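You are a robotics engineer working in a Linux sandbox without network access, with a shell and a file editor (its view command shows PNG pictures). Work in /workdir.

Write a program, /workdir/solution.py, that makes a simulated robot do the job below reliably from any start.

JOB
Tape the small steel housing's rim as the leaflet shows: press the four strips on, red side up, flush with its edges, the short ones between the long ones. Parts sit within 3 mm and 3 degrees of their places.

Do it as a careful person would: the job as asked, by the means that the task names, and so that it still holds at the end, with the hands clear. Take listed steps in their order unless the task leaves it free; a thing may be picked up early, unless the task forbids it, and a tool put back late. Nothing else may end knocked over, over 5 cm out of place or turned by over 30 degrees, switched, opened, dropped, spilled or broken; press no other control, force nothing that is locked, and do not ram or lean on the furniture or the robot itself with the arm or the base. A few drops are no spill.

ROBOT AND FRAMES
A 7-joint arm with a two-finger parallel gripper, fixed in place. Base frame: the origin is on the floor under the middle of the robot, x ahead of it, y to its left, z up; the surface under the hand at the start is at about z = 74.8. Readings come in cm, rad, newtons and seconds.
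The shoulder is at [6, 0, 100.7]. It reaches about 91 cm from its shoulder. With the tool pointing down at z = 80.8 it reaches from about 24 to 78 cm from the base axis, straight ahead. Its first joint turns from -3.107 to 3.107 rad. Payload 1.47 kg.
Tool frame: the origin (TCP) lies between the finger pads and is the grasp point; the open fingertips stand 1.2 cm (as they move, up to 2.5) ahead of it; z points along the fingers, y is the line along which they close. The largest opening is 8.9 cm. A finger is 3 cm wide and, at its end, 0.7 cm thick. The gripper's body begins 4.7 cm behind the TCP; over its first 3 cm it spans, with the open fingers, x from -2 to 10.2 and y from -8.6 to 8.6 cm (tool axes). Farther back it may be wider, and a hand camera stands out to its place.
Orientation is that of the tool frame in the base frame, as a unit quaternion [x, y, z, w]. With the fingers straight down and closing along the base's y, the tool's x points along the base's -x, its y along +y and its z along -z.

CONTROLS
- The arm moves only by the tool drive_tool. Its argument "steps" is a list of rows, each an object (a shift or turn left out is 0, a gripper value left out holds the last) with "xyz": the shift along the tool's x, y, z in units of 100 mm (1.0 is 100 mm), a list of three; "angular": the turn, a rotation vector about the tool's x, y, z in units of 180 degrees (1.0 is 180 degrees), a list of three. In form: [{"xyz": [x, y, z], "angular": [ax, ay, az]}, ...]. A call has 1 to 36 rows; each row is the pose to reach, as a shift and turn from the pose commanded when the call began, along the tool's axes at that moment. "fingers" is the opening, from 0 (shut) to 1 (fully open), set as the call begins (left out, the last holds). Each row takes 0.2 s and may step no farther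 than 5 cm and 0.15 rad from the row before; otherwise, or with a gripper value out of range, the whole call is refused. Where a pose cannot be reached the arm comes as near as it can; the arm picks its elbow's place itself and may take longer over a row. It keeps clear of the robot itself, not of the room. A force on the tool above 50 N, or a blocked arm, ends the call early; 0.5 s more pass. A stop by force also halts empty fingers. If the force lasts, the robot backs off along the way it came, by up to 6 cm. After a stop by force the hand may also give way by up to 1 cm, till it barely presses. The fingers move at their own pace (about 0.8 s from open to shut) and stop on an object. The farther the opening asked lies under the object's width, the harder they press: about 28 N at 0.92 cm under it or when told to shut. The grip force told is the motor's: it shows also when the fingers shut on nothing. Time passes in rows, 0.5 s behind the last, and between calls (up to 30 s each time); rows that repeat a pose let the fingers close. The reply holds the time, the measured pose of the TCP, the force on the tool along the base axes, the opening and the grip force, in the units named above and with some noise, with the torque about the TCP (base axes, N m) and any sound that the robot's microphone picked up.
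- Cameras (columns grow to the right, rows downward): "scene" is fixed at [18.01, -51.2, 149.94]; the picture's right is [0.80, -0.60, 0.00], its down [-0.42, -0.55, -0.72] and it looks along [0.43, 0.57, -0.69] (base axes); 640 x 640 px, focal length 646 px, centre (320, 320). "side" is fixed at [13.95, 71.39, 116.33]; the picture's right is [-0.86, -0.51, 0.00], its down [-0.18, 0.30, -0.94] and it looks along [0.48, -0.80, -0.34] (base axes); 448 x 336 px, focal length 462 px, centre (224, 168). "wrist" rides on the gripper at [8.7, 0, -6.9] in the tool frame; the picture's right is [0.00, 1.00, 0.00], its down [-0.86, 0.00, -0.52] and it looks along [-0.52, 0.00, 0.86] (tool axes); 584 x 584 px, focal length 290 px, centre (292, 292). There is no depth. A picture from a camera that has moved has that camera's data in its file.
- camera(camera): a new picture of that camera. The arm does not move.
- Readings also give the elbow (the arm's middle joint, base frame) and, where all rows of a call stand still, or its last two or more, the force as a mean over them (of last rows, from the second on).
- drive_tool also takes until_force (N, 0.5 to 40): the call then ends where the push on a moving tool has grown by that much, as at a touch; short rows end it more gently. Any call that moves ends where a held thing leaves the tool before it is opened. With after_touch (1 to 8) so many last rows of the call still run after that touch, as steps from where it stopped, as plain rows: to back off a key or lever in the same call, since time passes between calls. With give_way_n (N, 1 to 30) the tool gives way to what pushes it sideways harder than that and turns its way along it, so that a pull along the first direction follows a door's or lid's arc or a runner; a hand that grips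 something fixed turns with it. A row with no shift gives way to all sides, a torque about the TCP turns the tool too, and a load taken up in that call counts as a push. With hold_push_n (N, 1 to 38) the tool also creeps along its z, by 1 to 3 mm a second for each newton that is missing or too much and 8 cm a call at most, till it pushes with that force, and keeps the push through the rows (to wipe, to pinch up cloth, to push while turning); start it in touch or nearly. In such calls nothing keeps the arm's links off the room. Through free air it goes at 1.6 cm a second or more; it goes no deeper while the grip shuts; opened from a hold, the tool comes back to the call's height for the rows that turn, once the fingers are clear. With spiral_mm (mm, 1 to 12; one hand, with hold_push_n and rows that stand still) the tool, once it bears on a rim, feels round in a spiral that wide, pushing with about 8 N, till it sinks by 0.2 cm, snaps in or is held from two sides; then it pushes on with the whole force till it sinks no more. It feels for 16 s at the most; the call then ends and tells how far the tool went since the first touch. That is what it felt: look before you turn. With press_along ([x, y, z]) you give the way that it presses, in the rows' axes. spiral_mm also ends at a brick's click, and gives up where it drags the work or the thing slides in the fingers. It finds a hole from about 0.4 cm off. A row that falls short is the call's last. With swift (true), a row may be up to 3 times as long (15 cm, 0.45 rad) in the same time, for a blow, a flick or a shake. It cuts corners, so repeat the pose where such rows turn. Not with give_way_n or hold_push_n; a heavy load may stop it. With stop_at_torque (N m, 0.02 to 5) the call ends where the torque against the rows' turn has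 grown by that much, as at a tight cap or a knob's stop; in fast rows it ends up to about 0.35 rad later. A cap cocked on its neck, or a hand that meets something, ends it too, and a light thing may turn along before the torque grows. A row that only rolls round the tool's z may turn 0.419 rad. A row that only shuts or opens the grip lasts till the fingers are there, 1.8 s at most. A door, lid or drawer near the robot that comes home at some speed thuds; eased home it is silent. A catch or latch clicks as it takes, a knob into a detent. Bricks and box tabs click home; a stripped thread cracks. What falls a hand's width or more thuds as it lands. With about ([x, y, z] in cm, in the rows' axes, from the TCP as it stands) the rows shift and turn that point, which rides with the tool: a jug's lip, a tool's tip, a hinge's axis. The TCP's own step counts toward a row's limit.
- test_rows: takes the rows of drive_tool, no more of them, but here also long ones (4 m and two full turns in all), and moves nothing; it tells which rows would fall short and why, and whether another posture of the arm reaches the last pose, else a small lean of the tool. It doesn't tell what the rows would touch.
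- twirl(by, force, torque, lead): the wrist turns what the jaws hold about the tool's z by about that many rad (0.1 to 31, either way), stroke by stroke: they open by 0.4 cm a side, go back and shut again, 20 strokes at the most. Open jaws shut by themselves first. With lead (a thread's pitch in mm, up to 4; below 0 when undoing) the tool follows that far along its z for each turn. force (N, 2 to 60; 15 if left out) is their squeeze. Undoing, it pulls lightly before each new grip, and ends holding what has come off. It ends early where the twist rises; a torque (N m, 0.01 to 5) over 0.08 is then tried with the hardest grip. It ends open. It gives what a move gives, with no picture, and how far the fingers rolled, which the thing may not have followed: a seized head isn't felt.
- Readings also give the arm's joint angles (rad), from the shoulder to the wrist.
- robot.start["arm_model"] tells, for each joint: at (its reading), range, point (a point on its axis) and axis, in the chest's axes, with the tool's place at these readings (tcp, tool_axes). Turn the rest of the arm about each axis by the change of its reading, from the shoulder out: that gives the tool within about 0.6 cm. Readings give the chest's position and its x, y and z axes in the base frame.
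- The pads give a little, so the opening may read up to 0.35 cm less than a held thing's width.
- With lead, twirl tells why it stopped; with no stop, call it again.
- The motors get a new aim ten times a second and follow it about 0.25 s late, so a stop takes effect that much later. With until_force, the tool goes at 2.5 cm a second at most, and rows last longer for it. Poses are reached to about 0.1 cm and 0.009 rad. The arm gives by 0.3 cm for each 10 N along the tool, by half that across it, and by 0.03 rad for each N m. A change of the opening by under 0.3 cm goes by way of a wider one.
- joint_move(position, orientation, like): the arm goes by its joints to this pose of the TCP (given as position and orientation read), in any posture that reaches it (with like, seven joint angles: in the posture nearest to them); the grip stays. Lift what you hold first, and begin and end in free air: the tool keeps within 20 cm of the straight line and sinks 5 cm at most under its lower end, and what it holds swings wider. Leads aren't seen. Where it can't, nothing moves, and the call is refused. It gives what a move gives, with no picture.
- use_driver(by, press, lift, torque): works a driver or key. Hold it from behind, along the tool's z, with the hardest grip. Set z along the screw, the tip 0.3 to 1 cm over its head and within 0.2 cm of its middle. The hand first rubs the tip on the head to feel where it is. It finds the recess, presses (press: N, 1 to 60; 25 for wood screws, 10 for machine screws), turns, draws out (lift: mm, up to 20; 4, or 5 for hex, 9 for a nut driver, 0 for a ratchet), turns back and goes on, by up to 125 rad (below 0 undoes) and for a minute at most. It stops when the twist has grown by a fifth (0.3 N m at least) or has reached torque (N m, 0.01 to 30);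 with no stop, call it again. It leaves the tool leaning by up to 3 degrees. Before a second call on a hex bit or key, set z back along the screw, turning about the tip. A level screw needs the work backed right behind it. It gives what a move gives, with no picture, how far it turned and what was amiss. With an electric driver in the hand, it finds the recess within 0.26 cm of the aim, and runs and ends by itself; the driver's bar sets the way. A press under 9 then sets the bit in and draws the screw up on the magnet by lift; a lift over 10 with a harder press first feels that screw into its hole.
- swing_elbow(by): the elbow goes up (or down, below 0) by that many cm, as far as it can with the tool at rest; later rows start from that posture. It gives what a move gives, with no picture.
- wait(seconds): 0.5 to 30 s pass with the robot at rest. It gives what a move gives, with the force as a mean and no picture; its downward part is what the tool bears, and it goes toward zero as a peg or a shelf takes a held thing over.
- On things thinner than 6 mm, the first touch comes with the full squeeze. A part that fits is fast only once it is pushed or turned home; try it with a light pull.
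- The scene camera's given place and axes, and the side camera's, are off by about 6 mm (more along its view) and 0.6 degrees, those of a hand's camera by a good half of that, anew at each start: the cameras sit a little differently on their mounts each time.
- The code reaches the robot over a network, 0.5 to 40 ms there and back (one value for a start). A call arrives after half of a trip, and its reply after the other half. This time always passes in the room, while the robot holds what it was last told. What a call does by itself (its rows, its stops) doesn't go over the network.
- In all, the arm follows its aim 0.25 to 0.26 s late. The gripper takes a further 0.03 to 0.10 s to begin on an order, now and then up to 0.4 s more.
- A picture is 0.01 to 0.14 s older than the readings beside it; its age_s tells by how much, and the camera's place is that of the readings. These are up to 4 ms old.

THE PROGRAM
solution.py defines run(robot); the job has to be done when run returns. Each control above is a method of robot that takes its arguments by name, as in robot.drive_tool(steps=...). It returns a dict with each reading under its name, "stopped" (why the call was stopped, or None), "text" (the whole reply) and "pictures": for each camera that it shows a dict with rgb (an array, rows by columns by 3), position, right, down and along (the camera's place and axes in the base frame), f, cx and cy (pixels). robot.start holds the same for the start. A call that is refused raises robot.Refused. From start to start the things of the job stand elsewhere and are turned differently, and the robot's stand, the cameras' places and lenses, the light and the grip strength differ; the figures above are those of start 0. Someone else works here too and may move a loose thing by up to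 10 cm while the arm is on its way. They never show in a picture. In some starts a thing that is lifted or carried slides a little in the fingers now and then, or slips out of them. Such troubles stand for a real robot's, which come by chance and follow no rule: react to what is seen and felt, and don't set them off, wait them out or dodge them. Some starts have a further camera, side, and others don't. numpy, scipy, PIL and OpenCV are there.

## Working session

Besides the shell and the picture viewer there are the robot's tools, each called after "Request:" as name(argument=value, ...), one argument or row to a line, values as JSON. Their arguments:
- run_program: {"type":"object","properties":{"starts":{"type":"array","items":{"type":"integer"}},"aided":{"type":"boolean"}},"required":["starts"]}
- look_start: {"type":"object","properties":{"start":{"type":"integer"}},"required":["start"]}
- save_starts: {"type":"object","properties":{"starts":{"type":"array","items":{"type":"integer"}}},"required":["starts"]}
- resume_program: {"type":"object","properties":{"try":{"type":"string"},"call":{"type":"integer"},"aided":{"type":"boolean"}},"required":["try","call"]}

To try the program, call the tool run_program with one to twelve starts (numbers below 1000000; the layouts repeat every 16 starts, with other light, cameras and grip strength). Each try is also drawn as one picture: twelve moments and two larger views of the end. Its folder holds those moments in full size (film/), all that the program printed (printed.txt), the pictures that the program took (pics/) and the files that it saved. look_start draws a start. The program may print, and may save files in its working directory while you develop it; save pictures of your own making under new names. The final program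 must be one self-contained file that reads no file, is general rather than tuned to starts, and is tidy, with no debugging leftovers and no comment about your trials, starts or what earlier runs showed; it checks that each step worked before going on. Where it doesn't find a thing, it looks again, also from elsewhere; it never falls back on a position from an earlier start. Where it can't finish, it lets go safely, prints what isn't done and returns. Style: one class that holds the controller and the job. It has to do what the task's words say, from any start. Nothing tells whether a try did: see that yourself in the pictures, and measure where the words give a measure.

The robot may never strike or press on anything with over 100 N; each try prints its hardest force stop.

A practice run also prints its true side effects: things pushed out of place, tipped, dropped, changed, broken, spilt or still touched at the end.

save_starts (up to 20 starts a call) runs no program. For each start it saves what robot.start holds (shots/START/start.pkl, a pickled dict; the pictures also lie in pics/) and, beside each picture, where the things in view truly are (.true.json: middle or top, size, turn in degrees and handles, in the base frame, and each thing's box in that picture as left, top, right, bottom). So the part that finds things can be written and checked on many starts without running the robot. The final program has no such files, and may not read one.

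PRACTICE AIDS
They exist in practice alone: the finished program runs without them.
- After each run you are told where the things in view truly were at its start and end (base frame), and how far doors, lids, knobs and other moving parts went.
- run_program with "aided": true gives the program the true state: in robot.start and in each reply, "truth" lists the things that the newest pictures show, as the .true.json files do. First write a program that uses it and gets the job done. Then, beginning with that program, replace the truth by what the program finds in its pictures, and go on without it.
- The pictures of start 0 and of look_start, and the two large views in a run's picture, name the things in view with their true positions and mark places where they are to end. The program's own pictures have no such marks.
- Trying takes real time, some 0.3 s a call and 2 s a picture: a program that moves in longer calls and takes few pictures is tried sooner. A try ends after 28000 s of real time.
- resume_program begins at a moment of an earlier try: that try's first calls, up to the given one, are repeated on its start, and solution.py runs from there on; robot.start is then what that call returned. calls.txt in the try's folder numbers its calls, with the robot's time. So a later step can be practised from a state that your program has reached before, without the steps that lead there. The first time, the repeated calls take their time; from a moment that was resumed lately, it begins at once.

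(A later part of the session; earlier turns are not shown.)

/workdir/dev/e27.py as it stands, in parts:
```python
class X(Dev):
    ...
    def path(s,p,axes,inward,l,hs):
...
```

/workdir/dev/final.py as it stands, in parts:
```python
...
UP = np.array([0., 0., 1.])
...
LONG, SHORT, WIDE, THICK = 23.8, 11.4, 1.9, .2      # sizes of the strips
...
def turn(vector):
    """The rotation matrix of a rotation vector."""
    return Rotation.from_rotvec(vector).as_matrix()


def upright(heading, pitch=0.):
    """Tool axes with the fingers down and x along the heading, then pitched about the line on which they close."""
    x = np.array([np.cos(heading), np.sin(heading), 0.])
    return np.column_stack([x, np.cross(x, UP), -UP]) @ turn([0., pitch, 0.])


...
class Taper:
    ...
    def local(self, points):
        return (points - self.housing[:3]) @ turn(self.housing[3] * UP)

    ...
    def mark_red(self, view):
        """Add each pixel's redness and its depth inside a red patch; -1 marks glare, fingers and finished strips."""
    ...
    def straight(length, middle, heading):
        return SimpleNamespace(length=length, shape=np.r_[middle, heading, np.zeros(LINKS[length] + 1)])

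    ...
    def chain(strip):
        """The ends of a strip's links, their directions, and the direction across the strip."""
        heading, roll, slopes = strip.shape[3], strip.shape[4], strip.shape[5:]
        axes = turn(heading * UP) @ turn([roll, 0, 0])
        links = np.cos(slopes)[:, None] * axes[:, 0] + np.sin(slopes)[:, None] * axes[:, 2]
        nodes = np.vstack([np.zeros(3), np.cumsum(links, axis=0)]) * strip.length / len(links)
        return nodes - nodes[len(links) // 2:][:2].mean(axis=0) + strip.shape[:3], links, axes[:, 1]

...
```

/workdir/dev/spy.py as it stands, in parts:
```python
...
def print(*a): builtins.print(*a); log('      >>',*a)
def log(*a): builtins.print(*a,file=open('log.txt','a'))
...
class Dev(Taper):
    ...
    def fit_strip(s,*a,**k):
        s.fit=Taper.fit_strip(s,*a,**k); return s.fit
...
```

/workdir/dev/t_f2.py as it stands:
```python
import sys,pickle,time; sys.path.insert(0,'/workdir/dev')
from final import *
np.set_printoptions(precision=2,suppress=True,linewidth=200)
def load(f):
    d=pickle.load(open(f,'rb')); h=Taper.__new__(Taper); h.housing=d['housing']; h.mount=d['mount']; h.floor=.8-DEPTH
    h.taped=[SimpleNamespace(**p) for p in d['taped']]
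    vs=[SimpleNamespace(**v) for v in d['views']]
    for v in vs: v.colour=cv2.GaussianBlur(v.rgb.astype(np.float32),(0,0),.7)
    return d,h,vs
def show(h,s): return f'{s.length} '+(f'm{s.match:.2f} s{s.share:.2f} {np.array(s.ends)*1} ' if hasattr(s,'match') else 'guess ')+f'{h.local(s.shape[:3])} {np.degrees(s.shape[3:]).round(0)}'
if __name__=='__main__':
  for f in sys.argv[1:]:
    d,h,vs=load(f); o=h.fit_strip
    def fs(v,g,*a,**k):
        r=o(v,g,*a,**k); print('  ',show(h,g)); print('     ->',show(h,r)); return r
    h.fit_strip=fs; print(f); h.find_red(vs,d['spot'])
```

```bash
cd /workdir; for r in runs/090_*; do echo == $r; grep -h "RESULT\|DROP\|!!\|INSPECT\|plan nip\|peeled\|>>\|  nip" $r/log.txt | sed 's/np.float64//g; s/H \[.*seen/seen/' | cut -c1-150 | head -50; done
```

```text
== runs/090_start102
[47 85s] RESULT wall -1.1341417101057427 -13.502207430466449
[54 92s]   plan nip [ -8.18 -13.6   -8.01] sign 1 lean -0.95 WHOLE 
[59 108s]   nip True 1.89 [-10.55 -13.61  -8.16] [0.3, 0.4, 0.7]
      >> near long strip: the strip does not come off; trying again
[62 131s] DROP at [ -8.93 -13.57   0.85] holding True
[80 153s]   plan nip [ -8.14 -13.61  -7.94] sign 1 lean -0.95 WHOLE 
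[85 164s]   nip True 1.91 [-10.45 -13.61  -8.17] [0.3, -0.3, 0.3]
   !! 99 250.8 stopped in row 21: the held thing left the tool; the commanded pose is [37.31, -5.18, 87.26]
[103 255s]   peeled [  2.03 -19.92  -8.09] -90.0 [74.0, 74.2]
[109 261s]   plan nip [ 10.49 -19.9   -8.  ] sign -1 lean 0.26  
[114 272s]   nip True 1.88 [ 11.38 -19.92  -8.15] [0.4, -0.5, 0.6]
[126 314s]   peeled [  0.83 -19.92  -8.09] -90.0 [74.0, 74.2]
[134 322s]   plan nip [ -7.66 -19.94  -8.01] sign 1 lean 0.26  
[140 334s]   nip True 1.88 [ -8.47 -19.92  -8.14] [0.9, -0.5, -0.2]
[152 376s]   peeled [  2.13 -19.82  -8.09] -90.0 [74.0, 74.2]
[160 384s]   plan nip [ -6.39 -19.84  -8.03] sign 1 lean 0.26  
[165 394s]   nip True 1.89 [ -7.11 -19.86  -8.16] [0.0, -0.1, -0.2]
[177 436s]   peeled [  2.13 -19.72  -8.09] -90.0 [74.0, 74.2]
[185 444s]   plan nip [ 10.65 -19.77  -8.08] sign -1 lean 0.26  
[190 455s]   nip True 1.87 [ 11.46 -19.76  -8.15] [0.1, -0.5, 0.6]
[201 496s]   peeled [  1.03 -19.82  -7.99] -90.0 [74.0, 74.4]
[209 504s]   plan nip [ -7.47 -19.82  -8.02] sign 1 lean 0.26  
[214 515s]   nip True 1.91 [ -8.26 -19.78  -8.17] [-1.0, -0.5, -0.2]
[225 556s]   peeled [  2.23 -19.82  -8.09] -90.0 [74.0, 74.2]
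[233 563s]   plan nip [ -6.28 -19.74  -7.99] sign 1 lean 0.26  
[239 575s]   nip True 1.87 [ -7.05 -19.75  -8.15] [0.3, 0.4, -0.5]
[250 615s]   peeled [  2.23 -19.82  -8.09] -90.0 [74.0, 74.2]
[258 623s]   plan nip [ -6.24 -19.77  -7.97] sign 1 lean 0.26  
[263 633s]   nip True 1.89 [ -6.99 -19.73  -8.16] [-0.6, 0.5, -0.7]
[275 675s]   peeled [  2.73 -19.72  -7.99] -90.0 [74.0, 74.4]
[283 684s]   plan nip [ 11.2  -19.71  -8.02] sign -1 lean 0.26  
[288 694s]   nip True 1.88 [ 12.13 -19.73  -8.16] [0.3, -0.5, -0.5]
[299 735s]   peeled [  2.03 -19.72  -7.29] -90.0 [74.0, 75.9]
[330 793s] INSPECT near long strip [0.26 0.09] seen [-0.04  0.25] yaw 0.2 top 0.23 m 1.0 true (array([-0. ,  0.3]), -90.0, [82.2, 82.5], [57.3, -9.7])
[330 793s] RESULT wall done
[357 839s] RESULT off [(1.1858921599759542), 0.06733436739999388, 0]
[362 843s] INSPECT far long strip [inf inf] seen [ 0.15 -0.6 ] yaw 0.1 top 0.27 m 0.55 true (array([ 0.1 , -1.33]), -90.0, [82.2, 82.6], [57.3, -9.6])
[368 848s]   plan nip [9.75 7.13 0.1 ] sign -1 lean 0.26  
[372 857s]   nip True 1.87 [10.54  7.07  0.03] [1.0, -0.5, 1.3]
   !! 375 877.8 stopped in row 23: the held thing left the tool; the commanded pose is [64.39, -18.99, 90.97]
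      >> far long strip: the strip slipped out of the fingers; trying again
[375 878s] DROP at [9.38 7.09 8.78] holding False
[391 896s]   plan nip [-7.11  7.17  0.22] sign 1 lean 0.26  
[395 909s]   nip True 1.99 [-7.92  7.14 -0.05] [-0.1, 0.3, 0.6]
[398 913s]   nip True 1.9 [-7.88  7.21  0.05] [-0.7, 0.5, -0.1]
[410 956s]   peeled [0.09 7.14 0.11] -89.0 [82.2, 82.4]
[415 960s] INSPECT far long strip [0.27 0.06] seen [ 0.12 -0.11] yaw 0.7 top 0.31 m 1.0 true (array([ 0.1 , -0.12]), -89.0, [82.2, 82.4], [57.3, -9.6]
      >> far long strip: it is not flush with the rim; laying it again
[421 965s]   plan nip [8.6  7.21 0.33] sign -1 lean 0.26  
[425 974s]   nip True 1.91 [9.42 7.27 0.03] [0.3, -0.1, -0.2]
== runs/090_start106
[46 84s] RESULT wall -0.01042053395873932 -12.76636414190623
[53 90s] RESULT it lies where the fingers cannot get at it
[87 144s] RESULT off [(1.093933034725186), 0.09185705250093024, 0]
[92 148s] INSPECT near long strip [inf inf] seen [ 0.16 -0.04] yaw 1.1 top 0.18 m 0.55 true (array([ 0.2 , -1.13]), -89.0, [82.2, 82.4], [62.2, 0.4])
[98 153s]   plan nip [-7.36 -7.    0.15] sign -1 lean 0.26  
[103 166s]   nip False 1.14 [-8.14 -7.07  0.22] [-1.0, 0.6, 0.3]
[106 171s]   nip True 1.84 [-8.17 -7.02  0.09] [0.4, -0.1, 0.6]
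[119 214s]   peeled [ 0.14 -6.87  0.12] -90.0 [82.2, 82.4]
[124 218s] INSPECT near long strip [0.23 0.52] seen [0.14 0.07] yaw 0.5 top 0.3 m 1.0 true (array([0.2, 0. ]), -90.0, [82.2, 82.4], [62.2, 0.3])
[124 218s] RESULT shift done
== runs/090_start107
[46 85s] RESULT wall 2.934087050541166 -14.236184624192479
[53 91s]   plan nip [ 12.9  -14.32  -8.06] sign 1 lean -0.3 WHOLE 
[58 102s]   nip True 1.88 [ 15.22 -14.32  -8.14] [-0.8, 0.3, 0.3]
[76 195s]   peeled [ -1.16 -20.02  -8.09] -90.0 [74.0, 74.2]
[83 201s]   plan nip [ -9.61 -20.03  -8.  ] sign -1 lean 0.26  
[88 212s]   nip True 1.88 [-10.47 -20.05  -8.16] [-0.1, 1.0, 0.0]
[100 254s]   peeled [  0.14 -20.02  -8.09] -90.0 [74.0, 74.2]
[108 262s]   plan nip [  8.67 -20.11  -8.04] sign 1 lean 0.26  
[114 274s]   nip True 1.88 [  9.48 -20.1   -8.12] [-0.5, -0.2, 0.4]
[126 316s]   peeled [ -1.06 -20.12  -8.09] -90.0 [74.0, 74.2]
[134 324s]   plan nip [ -9.57 -20.05  -8.02] sign -1 lean 0.26  
[139 335s]   nip True 1.9 [-10.4  -20.04  -8.16] [-0.4, 0.7, -1.1]
[150 376s]   peeled [ -0.56 -20.12  -7.09] -90.0 [74.0, 76.3]
[180 434s] INSPECT near long strip [0.05 0.15] seen [ 0.01 -0.04] yaw -0.1 top 0.46 m 1.0 true (array([-0., -0.]), -90.0, [82.2, 82.4], [57.3, 0.3])
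[180 434s] RESULT wall done
[201 472s] RESULT off [(-0.3537775287603068), -0.336484116643545, 0]
[206 476s] INSPECT far long strip [0.72 0.03] seen [-0.49  0.32] yaw -0.8 top 0.17 m 1.0 true (array([-0.4 ,  0.29]), -91.0, [82.2, 82.4], [57.3, 0.3]
[212 481s]   plan nip [-8.84  6.63  0.17] sign -1 lean 0.26  
[216 492s]   nip True 1.89 [-9.57  6.6   0.07] [-1.1, 0.6, -0.2]
[231 537s]   peeled [0.12 6.9  0.11] -91.0 [82.2, 82.5]
[236 542s] INSPECT far long strip [0.42 0.17] seen [-0.12 -0.25] yaw -1.2 top 0.19 m 1.0 true (array([ 0.  , -0.24]), -91.0, [82.2, 82.5], [57.3, 0.4]
      >> far long strip: it is not flush with the rim; laying it again
[242 547s]   plan nip [8.76 6.66 0.22] sign 1 lean 0.26  
[246 559s]   nip True 1.88 [9.56 6.64 0.04] [1.6, -0.5, -0.6]
      >> far long strip: the hand met something on its way; trying again
[256 600s] DROP at [10.33  6.95  3.01] holding True
[280 629s]   plan nip [-8.25  6.92  0.13] sign -1 lean 0.26  
[284 640s]   nip True 1.87 [-8.99  6.89  0.01] [-0.6, -0.7, 0.2]
   !! 287 661.4 stopped in row 27: the held thing left the tool; the commanded pose is [64.32, 8.25, 91.03]
      >> far long strip: the strip slipped out of the fingers; trying again
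[287 661s] DROP at [-7.82  6.95  8.84] holding False
[303 677s]   plan nip [8.75 6.93 0.18] sign 1 lean 0.26  
[309 688s]   nip True 1.88 [9.55 6.95 0.01] [0.1, -0.6, 0.3]
[322 733s]   peeled [-0.07  6.89  0.11] -89.0 [82.2, 82.4]
[327 738s] INSPECT far long strip [0.42 0.11] seen [-0.05  0.35] yaw 1.1 top 0.16 m 1.0 true (array([0. , 0.3]), -89.0, [82.2, 82.4], [57.3, 0.2])
      >> far long strip: it is not flush with the rim; laying it again
[333 743s]   plan nip [8.18 7.1  0.13] sign 1 lean 0.26  
[337 753s]   nip True 1.88 [8.9  7.08 0.05] [0.6, -0.7, 0.2]
[348 795s]   peeled [0.04 6.94 0.21] -90.0 [82.2, 82.5]
[353 800s] INSPECT far long strip [0.1  0.05] seen [-0.07 -0.05] yaw 0.1 top 0.22 m 1.0 true (array([ 0.  , -0.01]), -90.0, [82.2, 82.5], [57.3, 0.2])
[353 800s] RESULT shift done
== runs/090_start109
[47 83s] RESULT wall 1.32886522817072 -13.810205925272566
[54 90s]   plan nip [ 11.49 -13.75  -8.02] sign 1 lean -0.3 WHOLE 
[60 101s]   nip True 1.87 [ 13.87 -13.76  -8.13] [0.3, -0.2, -0.6]
[78 194s]   peeled [ -0.86 -19.91  -7.98] -90.0 [74.0, 74.4]
[85 201s]   plan nip [ -9.37 -19.93  -7.94] sign -1 lean 0.26  
[91 212s]   nip True 1.9 [-10.18 -19.98  -8.12] [-1.1, 1.4, 1.0]
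[102 254s]   peeled [  0.04 -20.01  -7.48] -90.0 [74.0, 75.4]
[134 316s] INSPECT near long strip [0.35 0.06] seen [-0.04  0.35] yaw -0.1 top 0.33 m 1.0 true (array([-0.  ,  0.41]), -90.0, [82.2, 82.4], [57.3, 0.3
      >> near long strip: it is not flush with the rim; laying it again
[140 321s]   plan nip [ 8.11 -7.11  0.17] sign 1 lean 0.26  
[144 331s]   nip False 1.16 [ 8.8  -7.23  0.23] [-0.5, -1.2, 0.6]
[147 335s]   nip False 1.17 [ 8.91 -7.17  0.22] [-0.4, 0.4, 0.8]
[150 339s]   nip False 1.15 [ 8.92 -7.18  0.22] [0.2, 0.0, 0.4]
[153 343s]   nip True 1.84 [ 8.87 -7.1   0.11] [-0.3, 0.3, 0.1]
[166 387s]   peeled [-0.11 -7.03  0.12] -90.0 [82.2, 82.4]
[171 392s] INSPECT near long strip [0.14 0.07] seen [-0.01 -0.03] yaw 0.7 top 0.36 m 1.0 true (array([-0.  , -0.02]), -90.0, [82.2, 82.4], [57.3, 0.4]
[171 392s] RESULT wall done
[194 432s] RESULT off [(0.43342838501739356), -0.03462044575224993, 0]
[199 437s] INSPECT far long strip [0.58 0.13] seen [-0.03 -0.57] yaw -0.1 top 0.24 m 1.0 true (array([ 0. , -0.5]), -90.0, [82.2, 82.4], [57.2, 0.4])
[205 442s]   plan nip [-7.91  6.95  0.13] sign -1 lean 0.26  
   !! 209 452.7 stopped in row 4: the held thing left the tool; the commanded pose is  [64.2, 9.91, 85.21]
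[209 453s]   nip False 1.38 [-8.67  6.92  0.23] [-0.9, 0.1, 0.4]
[212 457s]   nip False 1.21 [-8.75  6.99  0.24] [-0.6, -0.6, -0.2]
[215 461s]   nip True 1.84 [-8.77  6.95  0.15] [-0.2, -0.6, -0.3]
      >> far long strip: the hand met something on its way; trying again
[226 503s] DROP at [-10.02   7.06   3.06] holding True
[244 520s]   plan nip [8.67 7.05 0.24] sign 1 lean 0.26  
[248 532s]   nip True 1.65 [9.41 6.97 0.18] [-1.8, 0.0, 1.2]
      >> far long strip: the strip slipped out of the fingers; trying again
[249 533s] DROP at [10.26  6.97  2.93] holding False
[266 552s]   plan nip [-8.29  7.04  0.14] sign -1 lean 0.26  
[270 563s]   nip True 1.88 [-9.05  7.03  0.03] [2.3, -1.1, -0.1]
[286 609s]   peeled [0.04 7.12 0.22] -89.0 [82.2, 82.6]
[291 614s] INSPECT far long strip [0.42 0.11] seen [ 0.19 -0.04] yaw 1.3 top 0.33 m 1.0 true (array([0.2, 0. ]), -89.0, [82.2, 82.6], [57.2, 0.4])
      >> far long strip: it is not flush with the rim; laying it again
[297 619s]   plan nip [8.53 7.4  0.08] sign 1 lean 0.26  
[301 629s]   nip True 1.91 [ 9.53  7.11 -0.1 ] [-1.4, 0.1, 1.8]
      >> far long strip: the strip does not come off; trying again
[304 635s] DROP at [10.43  7.15  2.78] holding True
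[328 664s]   plan nip [-8.38  7.14  0.2 ] sign -1 lean 0.26  
[332 675s]   nip False 1.22 [-9.17  6.9   0.24] [-0.4, 0.5, 0.2]
[335 680s]   nip True 1.81 [-9.16  7.17  0.13] [-0.2, -0.1, 0.0]
   !! 341 715.0 stopped in row 11: the held thing left the tool; the commanded pose is [64.38, 8.16, 90.83]
      >> far long strip: the strip slipped out of the fingers; trying again
[342 716s] DROP at [-10.11   7.06   3.02] holding False
[359 733s]   plan nip [-8.4   7.11  0.14] sign -1 lean 0.26  
[363 744s]   nip True 1.88 [-9.08  7.04  0.03] [0.7, 0.5, 0.3]
[375 788s]   peeled [0.03 6.94 0.12] -90.0 [82.2, 82.5]
[380 793s] INSPECT far long strip [0.23 0.14] seen [-0.17  0.01] yaw -0.3 top 0.31 m 1.0 true (array([-0.1 ,  0.04]), -90.0, [82.2, 82.5], [57.3, 0.3]
[380 793s] RESULT shift done
== runs/090_start110
[46 82s] RESULT wall 3.5204618908501146 -14.078742101986142
[53 88s]   plan nip [ 13.35 -14.05  -7.85] sign 1 lean -0.3 WHOLE 
[59 100s]   nip True 1.85 [ 15.9  -14.07  -8.16] [0.9, -0.2, 0.7]
   !! 64 130.4 stopped in row 12: the held thing left the tool; the commanded pose is [48.16, -11.2, 84.98]
      >> near long strip: the strip slipped out of the fingers; trying again
[64 130s] DROP at [ 11.52 -14.14   2.79] holding False
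[81 149s]   plan nip [ 13.38 -14.06  -8.02] sign 1 lean -0.3 WHOLE 
[87 161s]   nip True 1.89 [ 15.77 -14.09  -8.15] [0.6, -0.1, 0.6]
   !! 101 247.4 stopped in row 21: the held thing left the tool; the commanded pose is [42.41, -2.12, 88.13]
[105 251s]   peeled [-12.58 -20.    -7.89] -90.0 [74.0, 74.6]
[117 262s]   plan nip [ -4.14 -19.98  -7.97] sign 1 lean 0.26  
[124 274s]   nip True 1.88 [ -3.34 -20.02  -8.12] [1.5, -1.1, -0.3]
[136 316s]   peeled [-13.48 -20.    -7.39] -90.0 [74.0, 75.5]
[170 377s] INSPECT near long strip [0.22 1.03] seen [-0.08  0.19] yaw 0.4 top 1.35 m 1.0 true (array([-0.1 ,  0.19]), -89.0, [82.2, 83.5], [62.4, 0.3]
      >> near long strip: it is not flush with the rim; laying it again
[196 426s] INSPECT near long strip [0.15 0.33] seen [0.13 0.03] yaw -0.1 top 0.62 m 1.0 true (array([0.1 , 0.09]), -90.0, [82.2, 82.8], [62.3, 0.2])
[196 426s] RESULT wall done
[227 476s] RESULT off [(0.9045187787096844), 0.2373176179433858, 0]
[232 481s] INSPECT far long strip [0.36 0.08] seen [ 0.2  -0.04] yaw 0.9 top 0.25 m 0.7 true (array([ 0.2 , -0.89]), -89.0, [82.2, 82.4], [62.4, 0.3])
[238 486s]   plan nip [9.36 7.35 0.15] sign 1 lean 0.26  
[243 496s]   nip True 1.87 [10.31  7.37  0.08] [-0.5, 0.8, 0.4]
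[256 540s]   peeled [-0.01  7.02  0.11] -90.0 [82.2, 82.5]
[261 544s] INSPECT far long strip [0.16 0.15] seen [0.08 0.07] yaw -0.3 top 0.23 m 1.0 true (array([0.1 , 0.01]), -90.0, [82.2, 82.5], [62.3, 0.3])
[261 544s] RESULT shift done
== runs/090_start111
[46 83s] RESULT wall 3.439009929456013 -13.478572793077749
[53 89s]   plan nip [ 13.56 -13.41  -8.08] sign 1 lean -0.3 WHOLE 
[58 99s]   nip True 1.91 [ 15.84 -13.4   -8.12] [0.4, 1.0, -0.3]
   !! 72 185.3 stopped in row 20: the held thing left the tool; the commanded pose is [37.21, -1.27, 89.06]
[76 190s]   peeled [ -2.16 -18.41  -7.28] -52.0 [74.0, 75.9]
[82 194s]   nip: topple [-0.77 -0.63  0.1 ]
[100 232s]   plan nip [ -9.56 -22.84  -8.08] sign 1 lean 0.26  
[106 243s]   nip True 1.85 [-10.06 -23.27  -8.16] [-0.5, -0.5, 0.8]
[117 284s]   peeled [ -1.97 -17.11  -7.18] -52.0 [74.0, 75.9]
[125 291s]   plan nip [ -8.59 -22.26  -7.99] sign 1 lean 0.26  
[130 302s]   nip True 1.88 [ -9.27 -22.69  -8.15] [0.2, 0.0, -1.1]
[142 345s]   peeled [ -1.57 -16.81  -7.08] -52.0 [74.0, 76.3]
[150 353s]   plan nip [ -8.2  -21.89  -7.98] sign 1 lean 0.26  
[156 364s]   nip True 1.88 [ -8.82 -22.4   -8.14] [0.8, 0.7, 0.4]
[168 406s]   peeled [ -0.67 -16.11  -6.78] -52.0 [74.0, 76.9]
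[176 414s]   plan nip [ -7.24 -21.22  -7.8 ] sign 1 lean 0.26  
[182 426s]   nip True 1.85 [ -7.85 -21.68  -8.15] [-0.2, 0.5, 0.7]
[194 468s]   peeled [ -0.07 -15.71  -5.98] -52.0 [74.0, 78.4]
[202 475s]   plan nip [ -6.33 -20.52  -7.89] sign 1 lean 0.26  
[208 487s]   nip True 1.89 [ -6.89 -21.    -8.15] [0.7, 0.7, 0.5]
   !! 213 520.7 stopped in row 13: the held thing left the tool; the commanded pose is [36.3, 7.25, 78.36]
[218 527s]   peeled [  0.23 -15.41  -6.78] -63.0 [74.0, 76.8]
[226 534s]   plan nip [ -7.06 -19.33  -7.85] sign 1 lean 0.26  
[233 547s]   nip True 1.87 [ -7.89 -19.7   -8.16] [0.3, 0.3, -0.7]
[244 588s]   peeled [  1.13 -15.01  -6.68] -63.0 [74.0, 77.0]
[252 596s]   plan nip [ -6.31 -18.83  -7.74] sign 1 lean 0.26 WHOLE 
[257 607s]   nip True 1.87 [ -7.03 -19.34  -8.15] [-1.5, 0.3, 1.9]
[275 694s]   peeled [  2.74 -20.11  -7.98] -90.0 [74.0, 74.4]
[288 706s]   plan nip [ 11.28 -20.09  -7.9 ] sign -1 lean 0.26  
[293 716s]   nip True 1.89 [ 12.15 -20.08  -8.14] [0.2, -0.1, 0.0]
[305 758s]   peeled [  1.64 -20.11  -8.08] -90.0 [74.0, 74.2]
[313 766s]   plan nip [ -6.89 -20.03  -8.1 ] sign 1 lean 0.26  
[318 776s]   nip True 1.88 [ -7.71 -20.04  -8.13] [0.7, -0.6, 0.9]
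[330 818s]   peeled [  2.74 -20.21  -7.88] -91.0 [74.0, 74.7]
[366 882s] INSPECT near long strip [0.19 0.53] seen [ 0.13 -0.09] yaw 0.2 top 0.67 m 1.0 true (array([ 0.1 , -0.12]), -90.0, [82.2, 83.0], [57.2, 0.3]
[366 882s] RESULT wall done
[394 924s] RESULT off [(1.0853595249354977), -0.09187188734425689, 0]
[399 929s] INSPECT far long strip [inf inf] seen [-0.31 -0.38] yaw -0.0 top 0.31 m 0.55 true (array([-0.3 , -1.09]), -90.0, [82.2, 82.5], [57.4, 0.4])
[405 934s]   plan nip [9.64 6.66 0.05] sign -1 lean 0.26  
[410 944s]   nip True 1.88 [10.37  6.56  0.05] [0.5, 0.5, 0.8]
[420 984s]   peeled [-0.08  6.93  0.12] -90.0 [82.2, 82.4]
[425 989s] INSPECT far long strip [0.25 0.11] seen [-0.02  0.25] yaw 0.2 top 0.45 m 1.0 true (array([0.  , 0.25]), -90.0, [82.2, 82.4], [57.3, 0.3])
[425 989s] RESULT shift done
```

```bash
cd /workdir; cat dev/t_i.py; python - <<'EOF'
import re,glob,numpy as np
v=[]
for f in sorted(glob.glob('runs/0[5-8]*/log.txt')):
    if '086' in f or '087' in f: continue
    for l in open(f):
        m=re.search(r'INSPECT (\w+ \w+) strip \[(.*?)\].*seen \[(.*?)\].*true \(array\(\[(.*?)\]',l)
        if m and 'inf' not in m[2]:
            s=np.array(m[3].split(),float); t=np.array(m[4].split(','),float); v.append((float(m[2].split()[0]),np.hypot(*s),np.hypot(*t),np.hypot(*(s-t)),'long' in m[1]))
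v=np.array(v); print(len(v))
for k in (0,1):
    w=v[v[:,4]==k]; print(k,[np.percentile(w[:,c],[50,90,95,99]).round(2) for c in range(4)])
EOF
```

```text
import sys; sys.path.insert(0,'/workdir/dev')
from t_f2 import *
for f in sys.argv[1:]:
    d,h,vs=load(f); c=d['spot']; L=LONG if abs(h.local(c)[1])>3 else SHORT; hd=h.housing[3]+(0 if L==LONG else np.pi/2)
    h.taped=[p for p in h.taped if np.linalg.norm(p.centre-c)>2]
    for v in vs: h.mark_red(v)
    s=h.fit_strip(vs,h.straight(L,c+THICK*UP,hd),(.6,.4,.25,.15)); n=(h.chain(s)[0]-c)@turn(hd*UP)
    print(f[5:],n[:,2],round(s.match,2))
284
0 [array([0.08, 0.15, 0.18, 0.21]), array([0.07, 0.13, 0.14, 0.18]), array([0.09, 0.15, 0.15, 0.21]), array([0.05, 0.1 , 0.11, 0.13])]
1 [array([0.12, 0.22, 0.24, 0.32]), array([0.08, 0.17, 0.22, 0.3 ]), array([0.1 , 0.19, 0.23, 0.31]), array([0.05, 0.09, 0.1 , 0.12])]
```

```bash
cd /workdir; cat dev/t_f2.py | head -30; cat > dev/t_i2.py <<'EOF'
import sys; sys.path.insert(0,'/workdir/dev')
from t_f2 import *
R=[]
for f in sys.argv[1:]:
    d,h,vs=load(f); c=d['spot']; L=LONG if abs(h.local(c)[1])>3 else SHORT; hd=h.housing[3]+(0 if L==LONG else np.pi/2)
    h.taped=[p for p in h.taped if np.linalg.norm(p.centre-c)>2]
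    for v in vs: h.mark_red(v)
    row=[]
    for sh in (0,-1.0,1.0,1.8):
      for reaches in ((.6,.4,.25,.15),(1.3,.7,.3,.15))[sh!=0:]:
        c2=c+sh*upright(hd)[:,0]
        s=h.fit_strip(vs,h.straight(L,c2+THICK*UP,hd),reaches); n=(h.chain(s)[0]-c)@turn(hd*UP)
        row.append(f"{n[:,0].mean():5.2f} {n[:,1].mean():5.2f} h{n[1:-1,2].max()-np.median(n[1:-1,2]):.2f} m{s.match:.2f} e{sum(s.ends)}")
    print(f[5:],int(L),*row,sep=' | ',flush=True)
EOF
time python dev/t_i2.py runs/085_start12[3-7]/i_*.pkl runs/090_start1{02,10,06}/i_*.pkl
```

```text
import sys,pickle,time; sys.path.insert(0,'/workdir/dev')
from final import *
np.set_printoptions(precision=2,suppress=True,linewidth=200)
def load(f):
    d=pickle.load(open(f,'rb')); h=Taper.__new__(Taper); h.housing=d['housing']; h.mount=d['mount']; h.floor=.8-DEPTH
    h.taped=[SimpleNamespace(**p) for p in d['taped']]
    vs=[SimpleNamespace(**v) for v in d['views']]
    for v in vs: v.colour=cv2.GaussianBlur(v.rgb.astype(np.float32),(0,0),.7)
    return d,h,vs
def show(h,s): return f'{s.length} '+(f'm{s.match:.2f} s{s.share:.2f} {np.array(s.ends)*1} ' if hasattr(s,'match') else 'guess ')+f'{h.local(s.shape[:3])} {np.degrees(s.shape[3:]).round(0)}'
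if __name__=='__main__':
  for f in sys.argv[1:]:
    d,h,vs=load(f); o=h.fit_strip
    def fs(v,g,*a,**k):
        r=o(v,g,*a,**k); print('  ',show(h,g)); print('     ->',show(h,r)); return r
    h.fit_strip=fs; print(f); h.find_red(vs,d['spot'])
085_start123/i_055.pkl | 23 | -0.02  0.00 h0.22 m1.00 e2 | -0.02  0.00 h0.21 m1.00 e2 | -0.02  0.00 h0.21 m1.00 e2 | -0.02  0.00 h0.22 m1.00 e2 |  1.51 -0.01 h0.13 m0.55 e0
085_start123/i_098.pkl | 23 | -0.03 -0.01 h0.21 m1.00 e2 | -0.03 -0.01 h0.22 m1.00 e2 | -0.02 -0.01 h0.21 m1.00 e2 | -0.03 -0.01 h0.22 m1.00 e2 |  1.17 -0.01 h0.18 m0.55 e0
085_start123/i_163.pkl | 23 | -0.20 -0.02 h0.19 m1.00 e2 | -0.20 -0.02 h0.18 m1.00 e2 | -0.19 -0.02 h0.19 m1.00 e2 | -0.20 -0.02 h0.19 m1.00 e2 |  1.48 -0.03 h0.08 m0.55 e0
085_start123/i_207.pkl | 23 | -0.22 -0.03 h0.04 m1.00 e2 | -0.22 -0.03 h0.04 m1.00 e2 | -0.22 -0.03 h0.03 m1.00 e2 | -0.22 -0.03 h0.04 m1.00 e2 |  2.15 -0.03 h0.02 m0.55 e0
085_start123/i_241.pkl | 11 | -0.08  0.08 h0.01 m1.00 e2 | -0.08  0.08 h0.02 m1.00 e2 | -0.08  0.08 h0.01 m1.00 e2 | -0.08  0.08 h0.02 m1.00 e2 |  1.76  0.07 h0.01 m0.55 e0
085_start123/i_275.pkl | 11 | -0.06  0.08 h0.02 m1.00 e2 | -0.06  0.08 h0.02 m1.00 e2 | -0.06  0.08 h0.01 m1.00 e2 | -0.06  0.08 h0.01 m1.00 e2 |  1.79  0.07 h0.02 m0.55 e0
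085_start123/i_301.pkl | 11 | -0.12 -0.02 h0.10 m1.00 e2 | -0.12 -0.02 h0.10 m1.00 e2 | -0.12 -0.02 h0.10 m1.00 e2 | -0.12 -0.02 h0.10 m1.00 e2 |  1.98 -0.01 h0.06 m0.55 e0
085_start123/i_335.pkl | 11 | -0.12 -0.05 h0.06 m1.00 e2 | -0.12 -0.05 h0.06 m1.00 e2 | -0.12 -0.05 h0.05 m1.00 e2 | -0.12 -0.05 h0.05 m1.00 e2 |  1.66 -0.04 h0.02 m0.55 e0
085_start124/i_055.pkl | 23 |  0.04 -0.00 h0.07 m1.00 e2 |  0.04 -0.00 h0.08 m1.00 e2 |  0.04 -0.01 h0.08 m1.00 e2 |  0.04 -0.01 h0.07 m1.00 e2 |  2.01 -0.01 h0.10 m0.55 e0
085_start124/i_099.pkl | 23 |  0.04 -0.01 h0.04 m1.00 e2 |  0.05 -0.01 h0.03 m1.00 e2 |  0.05 -0.01 h0.04 m1.00 e2 |  0.05 -0.01 h0.03 m1.00 e2 |  1.91 -0.01 h0.10 m0.55 e0
085_start124/i_127.pkl | 23 |  0.03 -0.05 h0.03 m1.00 e2 |  0.03 -0.05 h0.03 m1.00 e2 |  0.03 -0.05 h0.03 m1.00 e2 |  0.03 -0.05 h0.04 m1.00 e2 |  2.75 -0.06 h0.03 m0.55 e0
085_start124/i_171.pkl | 23 |  0.06 -0.05 h0.02 m1.00 e2 |  0.06 -0.05 h0.01 m1.00 e2 |  0.06 -0.05 h0.02 m1.00 e2 |  0.06 -0.05 h0.02 m1.00 e2 |  2.66 -0.05 h0.04 m0.55 e0
085_start124/i_197.pkl | 11 |  0.01  0.00 h0.01 m1.00 e2 |  0.01  0.00 h0.01 m1.00 e2 |  0.01  0.00 h0.01 m1.00 e2 |  0.01  0.00 h0.02 m1.00 e2 |  1.74 -0.01 h0.00 m0.55 e0
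085_start124/i_231.pkl | 11 |  0.01  0.00 h0.00 m1.00 e2 |  0.01  0.00 h0.01 m1.00 e2 |  0.01  0.00 h0.01 m1.00 e2 |  0.01  0.00 h0.00 m1.00 e2 |  1.79 -0.02 h0.01 m0.55 e0
085_start124/i_260.pkl | 11 | -0.03  0.13 h0.08 m1.00 e2 | -0.03  0.13 h0.08 m1.00 e2 | -0.03  0.13 h0.08 m1.00 e2 | -0.03  0.13 h0.08 m1.00 e2 |  1.73  0.14 h0.01 m0.55 e0
085_start124/i_294.pkl | 11 | -0.02  0.14 h0.06 m1.00 e2 | -0.02  0.14 h0.06 m1.00 e2 | -0.02  0.14 h0.06 m1.00 e2 | -0.02  0.14 h0.06 m1.00 e2 |  1.75  0.15 h0.01 m0.55 e0
085_start125/i_173.pkl | 23 | -0.10 -0.02 h0.16 m1.00 e2 | -0.10 -0.02 h0.16 m1.00 e2 | -0.10 -0.02 h0.16 m1.00 e2 | -0.10 -0.02 h0.16 m1.00 e2 |  1.75 -0.02 h0.21 m0.55 e0
085_start125/i_217.pkl | 23 | -0.06 -0.02 h0.07 m1.00 e2 | -0.06 -0.02 h0.07 m1.00 e2 | -0.06 -0.02 h0.07 m1.00 e2 | -0.06 -0.02 h0.07 m1.00 e2 |  1.78 -0.02 h0.15 m0.55 e0
085_start125/i_252.pkl | 23 | -0.13 -0.03 h0.01 m1.00 e2 | -0.13 -0.03 h0.02 m1.00 e2 | -0.13 -0.03 h0.01 m1.00 e2 | -0.13 -0.03 h0.02 m1.00 e2 |  1.94 -0.03 h0.04 m0.55 e0
085_start125/i_296.pkl | 23 | -0.10 -0.03 h0.06 m1.00 e2 | -0.10 -0.03 h0.07 m1.00 e2 | -0.11 -0.03 h0.07 m1.00 e2 | -0.11 -0.03 h0.07 m1.00 e2 |  1.69 -0.03 h0.05 m0.55 e0
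085_start125/i_345.pkl | 11 | -0.00  0.04 h0.09 m1.00 e2 | -0.00  0.04 h0.10 m1.00 e2 | -0.00  0.04 h0.10 m1.00 e2 | -0.00  0.04 h0.10 m1.00 e2 |  2.49  0.04 h0.12 m0.55 e0
085_start125/i_379.pkl | 11 | -0.01  0.03 h0.08 m1.00 e2 | -0.01  0.03 h0.08 m1.00 e2 | -0.01  0.03 h0.08 m1.00 e2 | -0.01  0.03 h0.08 m1.00 e2 |  1.77  0.02 h0.01 m0.55 e0
085_start125/i_413.pkl | 11 |  0.00  0.06 h0.12 m1.00 e2 |  0.00  0.06 h0.12 m1.00 e2 |  0.00  0.06 h0.13 m1.00 e2 |  0.00  0.06 h0.11 m1.00 e2 |  2.00  0.05 h0.02 m0.55 e0
085_start125/i_447.pkl | 11 |  0.01  0.02 h0.05 m1.00 e2 |  0.01  0.02 h0.05 m1.00 e2 |  0.01  0.02 h0.05 m1.00 e2 |  0.01  0.02 h0.04 m1.00 e2 |  1.82  0.01 h0.04 m0.55 e0
085_start126/i_056.pkl | 23 |  0.04 -0.03 h0.10 m1.00 e2 |  0.04 -0.03 h0.10 m1.00 e2 |  0.04 -0.03 h0.10 m1.00 e2 |  0.04 -0.03 h0.10 m1.00 e2 |  1.38 -0.03 h0.09 m0.55 e0
085_start126/i_100.pkl | 23 |  0.05 -0.04 h0.02 m1.00 e2 |  0.04 -0.04 h0.01 m1.00 e2 |  0.04 -0.04 h0.01 m1.00 e2 |  0.04 -0.04 h0.02 m1.00 e2 |  1.61 -0.04 h0.02 m0.55 e0
085_start126/i_125.pkl | 23 | -0.04  0.06 h0.07 m0.99 e2 | -0.04  0.06 h0.06 m0.99 e2 | -0.04  0.06 h0.05 m0.99 e2 | -0.04  0.06 h0.06 m0.99 e2 |  2.75  0.06 h0.05 m0.55 e0
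085_start126/i_169.pkl | 23 | -0.05  0.10 h0.02 m0.98 e2 | -0.05  0.10 h0.02 m0.98 e2 | -0.05  0.10 h0.02 m0.98 e2 | -0.05  0.10 h0.02 m0.98 e2 |  1.85  0.09 h0.02 m0.55 e0
085_start126/i_197.pkl | 11 | -0.08  0.06 h0.02 m1.00 e2 | -0.08  0.06 h0.02 m1.00 e2 | -0.08  0.06 h0.02 m1.00 e2 | -0.08  0.06 h0.02 m1.00 e2 |  1.69  0.06 h0.02 m0.55 e0
085_start126/i_231.pkl | 11 | -0.07  0.07 h0.02 m1.00 e2 | -0.07  0.07 h0.02 m1.00 e2 | -0.07  0.07 h0.02 m1.00 e2 | -0.07  0.07 h0.02 m1.00 e2 |  1.71  0.07 h0.02 m0.55 e0
085_start126/i_270.pkl | 11 |  0.01 -0.02 h0.07 m1.00 e2 |  0.01 -0.02 h0.07 m1.00 e2 |  0.01 -0.02 h0.07 m1.00 e2 |  0.01 -0.02 h0.08 m1.00 e2 |  1.70 -0.01 h0.02 m0.55 e0
085_start126/i_304.pkl | 11 |  0.01 -0.04 h0.02 m0.99 e2 |  0.01 -0.04 h0.02 m0.99 e2 |  0.01 -0.04 h0.02 m0.99 e2 |  0.01 -0.04 h0.02 m0.99 e2 |  1.80 -0.02 h0.05 m0.55 e0
085_start127/i_190.pkl | 23 | -0.27  0.08 h0.18 m1.00 e2 | -0.27  0.08 h0.19 m1.00 e2 | -0.27  0.08 h0.19 m1.00 e2 | -0.27  0.08 h0.20 m1.00 e2 |  1.57  0.07 h0.20 m0.55 e0
085_start127/i_453.pkl | 23 |  0.13 -0.11 h0.07 m1.00 e2 |  0.13 -0.11 h0.07 m1.00 e2 |  0.13 -0.11 h0.07 m1.00 e2 |  0.13 -0.11 h0.07 m1.00 e2 |  2.08 -0.08 h0.11 m0.55 e0
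085_start127/i_746.pkl | 11 | -0.09 -0.15 h0.06 m1.00 e2 | -0.09 -0.15 h0.06 m1.00 e2 | -0.09 -0.15 h0.06 m1.00 e2 | -0.09 -0.15 h0.06 m1.00 e2 |  1.69 -0.16 h0.02 m0.55 e0
085_start127/i_780.pkl | 11 | -0.09 -0.16 h0.07 m1.00 e2 | -0.09 -0.16 h0.07 m1.00 e2 | -0.09 -0.16 h0.06 m1.00 e2 | -0.09 -0.16 h0.07 m1.00 e2 |  2.19 -0.18 h0.02 m0.55 e1
085_start127/i_808.pkl | 11 | -0.01 -0.03 h0.05 m1.00 e2 | -0.01 -0.03 h0.05 m1.00 e2 | -0.01 -0.03 h0.06 m1.00 e2 | -0.01 -0.03 h0.06 m1.00 e2 |  2.39 -0.04 h0.03 m0.55 e1
085_start127/i_843.pkl | 11 | -0.01 -0.04 h0.06 m1.00 e2 | -0.01 -0.04 h0.06 m1.00 e2 | -0.01 -0.04 h0.06 m1.00 e2 | -0.01 -0.04 h0.06 m1.00 e2 |  2.33 -0.05 h0.02 m0.55 e0
090_start102/i_330.pkl | 23 | -0.25 -0.04 h0.09 m1.00 e2 | -0.25 -0.04 h0.09 m1.00 e2 | -0.25 -0.04 h0.09 m1.00 e2 | -0.25 -0.04 h0.09 m1.00 e2 |  2.09 -0.03 h0.06 m0.55 e0
090_start102/i_362.pkl | 23 |  0.60  0.14 h0.11 m0.55 e0 |  1.26  0.15 h0.11 m1.00 e1 | -1.73  0.14 h0.10 m0.55 e0 |  1.25  0.15 h0.10 m1.00 e1 |  1.26  0.15 h0.11 m1.00 e1
090_start102/i_415.pkl | 23 |  0.11  0.12 h0.06 m1.00 e2 |  0.11  0.12 h0.05 m1.00 e2 |  0.11  0.12 h0.06 m1.00 e2 |  0.11  0.12 h0.06 m1.00 e2 |  1.68  0.14 h0.05 m0.55 e0
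090_start102/i_443.pkl | 23 |  0.05  0.04 h0.03 m1.00 e2 |  0.05  0.04 h0.03 m1.00 e2 |  0.05  0.04 h0.03 m1.00 e2 |  0.05  0.05 h0.04 m1.00 e2 |  1.25  0.04 h0.07 m0.55 e0
090_start110/i_170.pkl | 23 | -0.15 -0.08 h0.94 m1.00 e2 | -0.15 -0.08 h0.94 m1.00 e2 | -0.15 -0.08 h0.94 m1.00 e2 | -0.15 -0.08 h0.94 m1.00 e2 |  2.56 -0.06 h0.96 m0.55 e0
090_start110/i_196.pkl | 23 | -0.02  0.13 h0.33 m1.00 e2 | -0.02  0.13 h0.33 m1.00 e2 | -0.02  0.13 h0.33 m1.00 e2 | -0.02  0.13 h0.33 m1.00 e2 |  1.75  0.12 h0.21 m0.55 e0
090_start110/i_232.pkl | 23 |  0.04  0.20 h0.05 m0.70 e0 |  0.82  0.21 h0.04 m1.00 e2 | -0.95  0.19 h0.05 m0.55 e0 |  0.82  0.21 h0.04 m1.00 e2 |  0.82  0.21 h0.04 m1.00 e2
090_start110/i_261.pkl | 23 | -0.07  0.08 h0.03 m1.00 e2 | -0.07  0.08 h0.03 m1.00 e2 | -0.07  0.08 h0.03 m1.00 e2 | -0.07  0.08 h0.03 m1.00 e2 |  1.78  0.07 h0.01 m0.55 e0
090_start106/i_092.pkl | 23 |  0.04  0.16 h0.08 m0.55 e0 |  1.15  0.18 h0.08 m1.00 e2 | -1.00  0.14 h0.08 m0.55 e0 |  1.15  0.18 h0.08 m1.00 e2 |  1.15  0.18 h0.08 m1.00 e2
090_start106/i_124.pkl | 23 | -0.05  0.14 h0.03 m1.00 e2 | -0.05  0.14 h0.03 m1.00 e2 | -0.06  0.14 h0.03 m1.00 e2 | -0.05  0.14 h0.03 m1.00 e2 |  1.77  0.15 h0.08 m0.55 e0
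real	1m25.932s
user	1m23.857s
sys	0m0.371s
```

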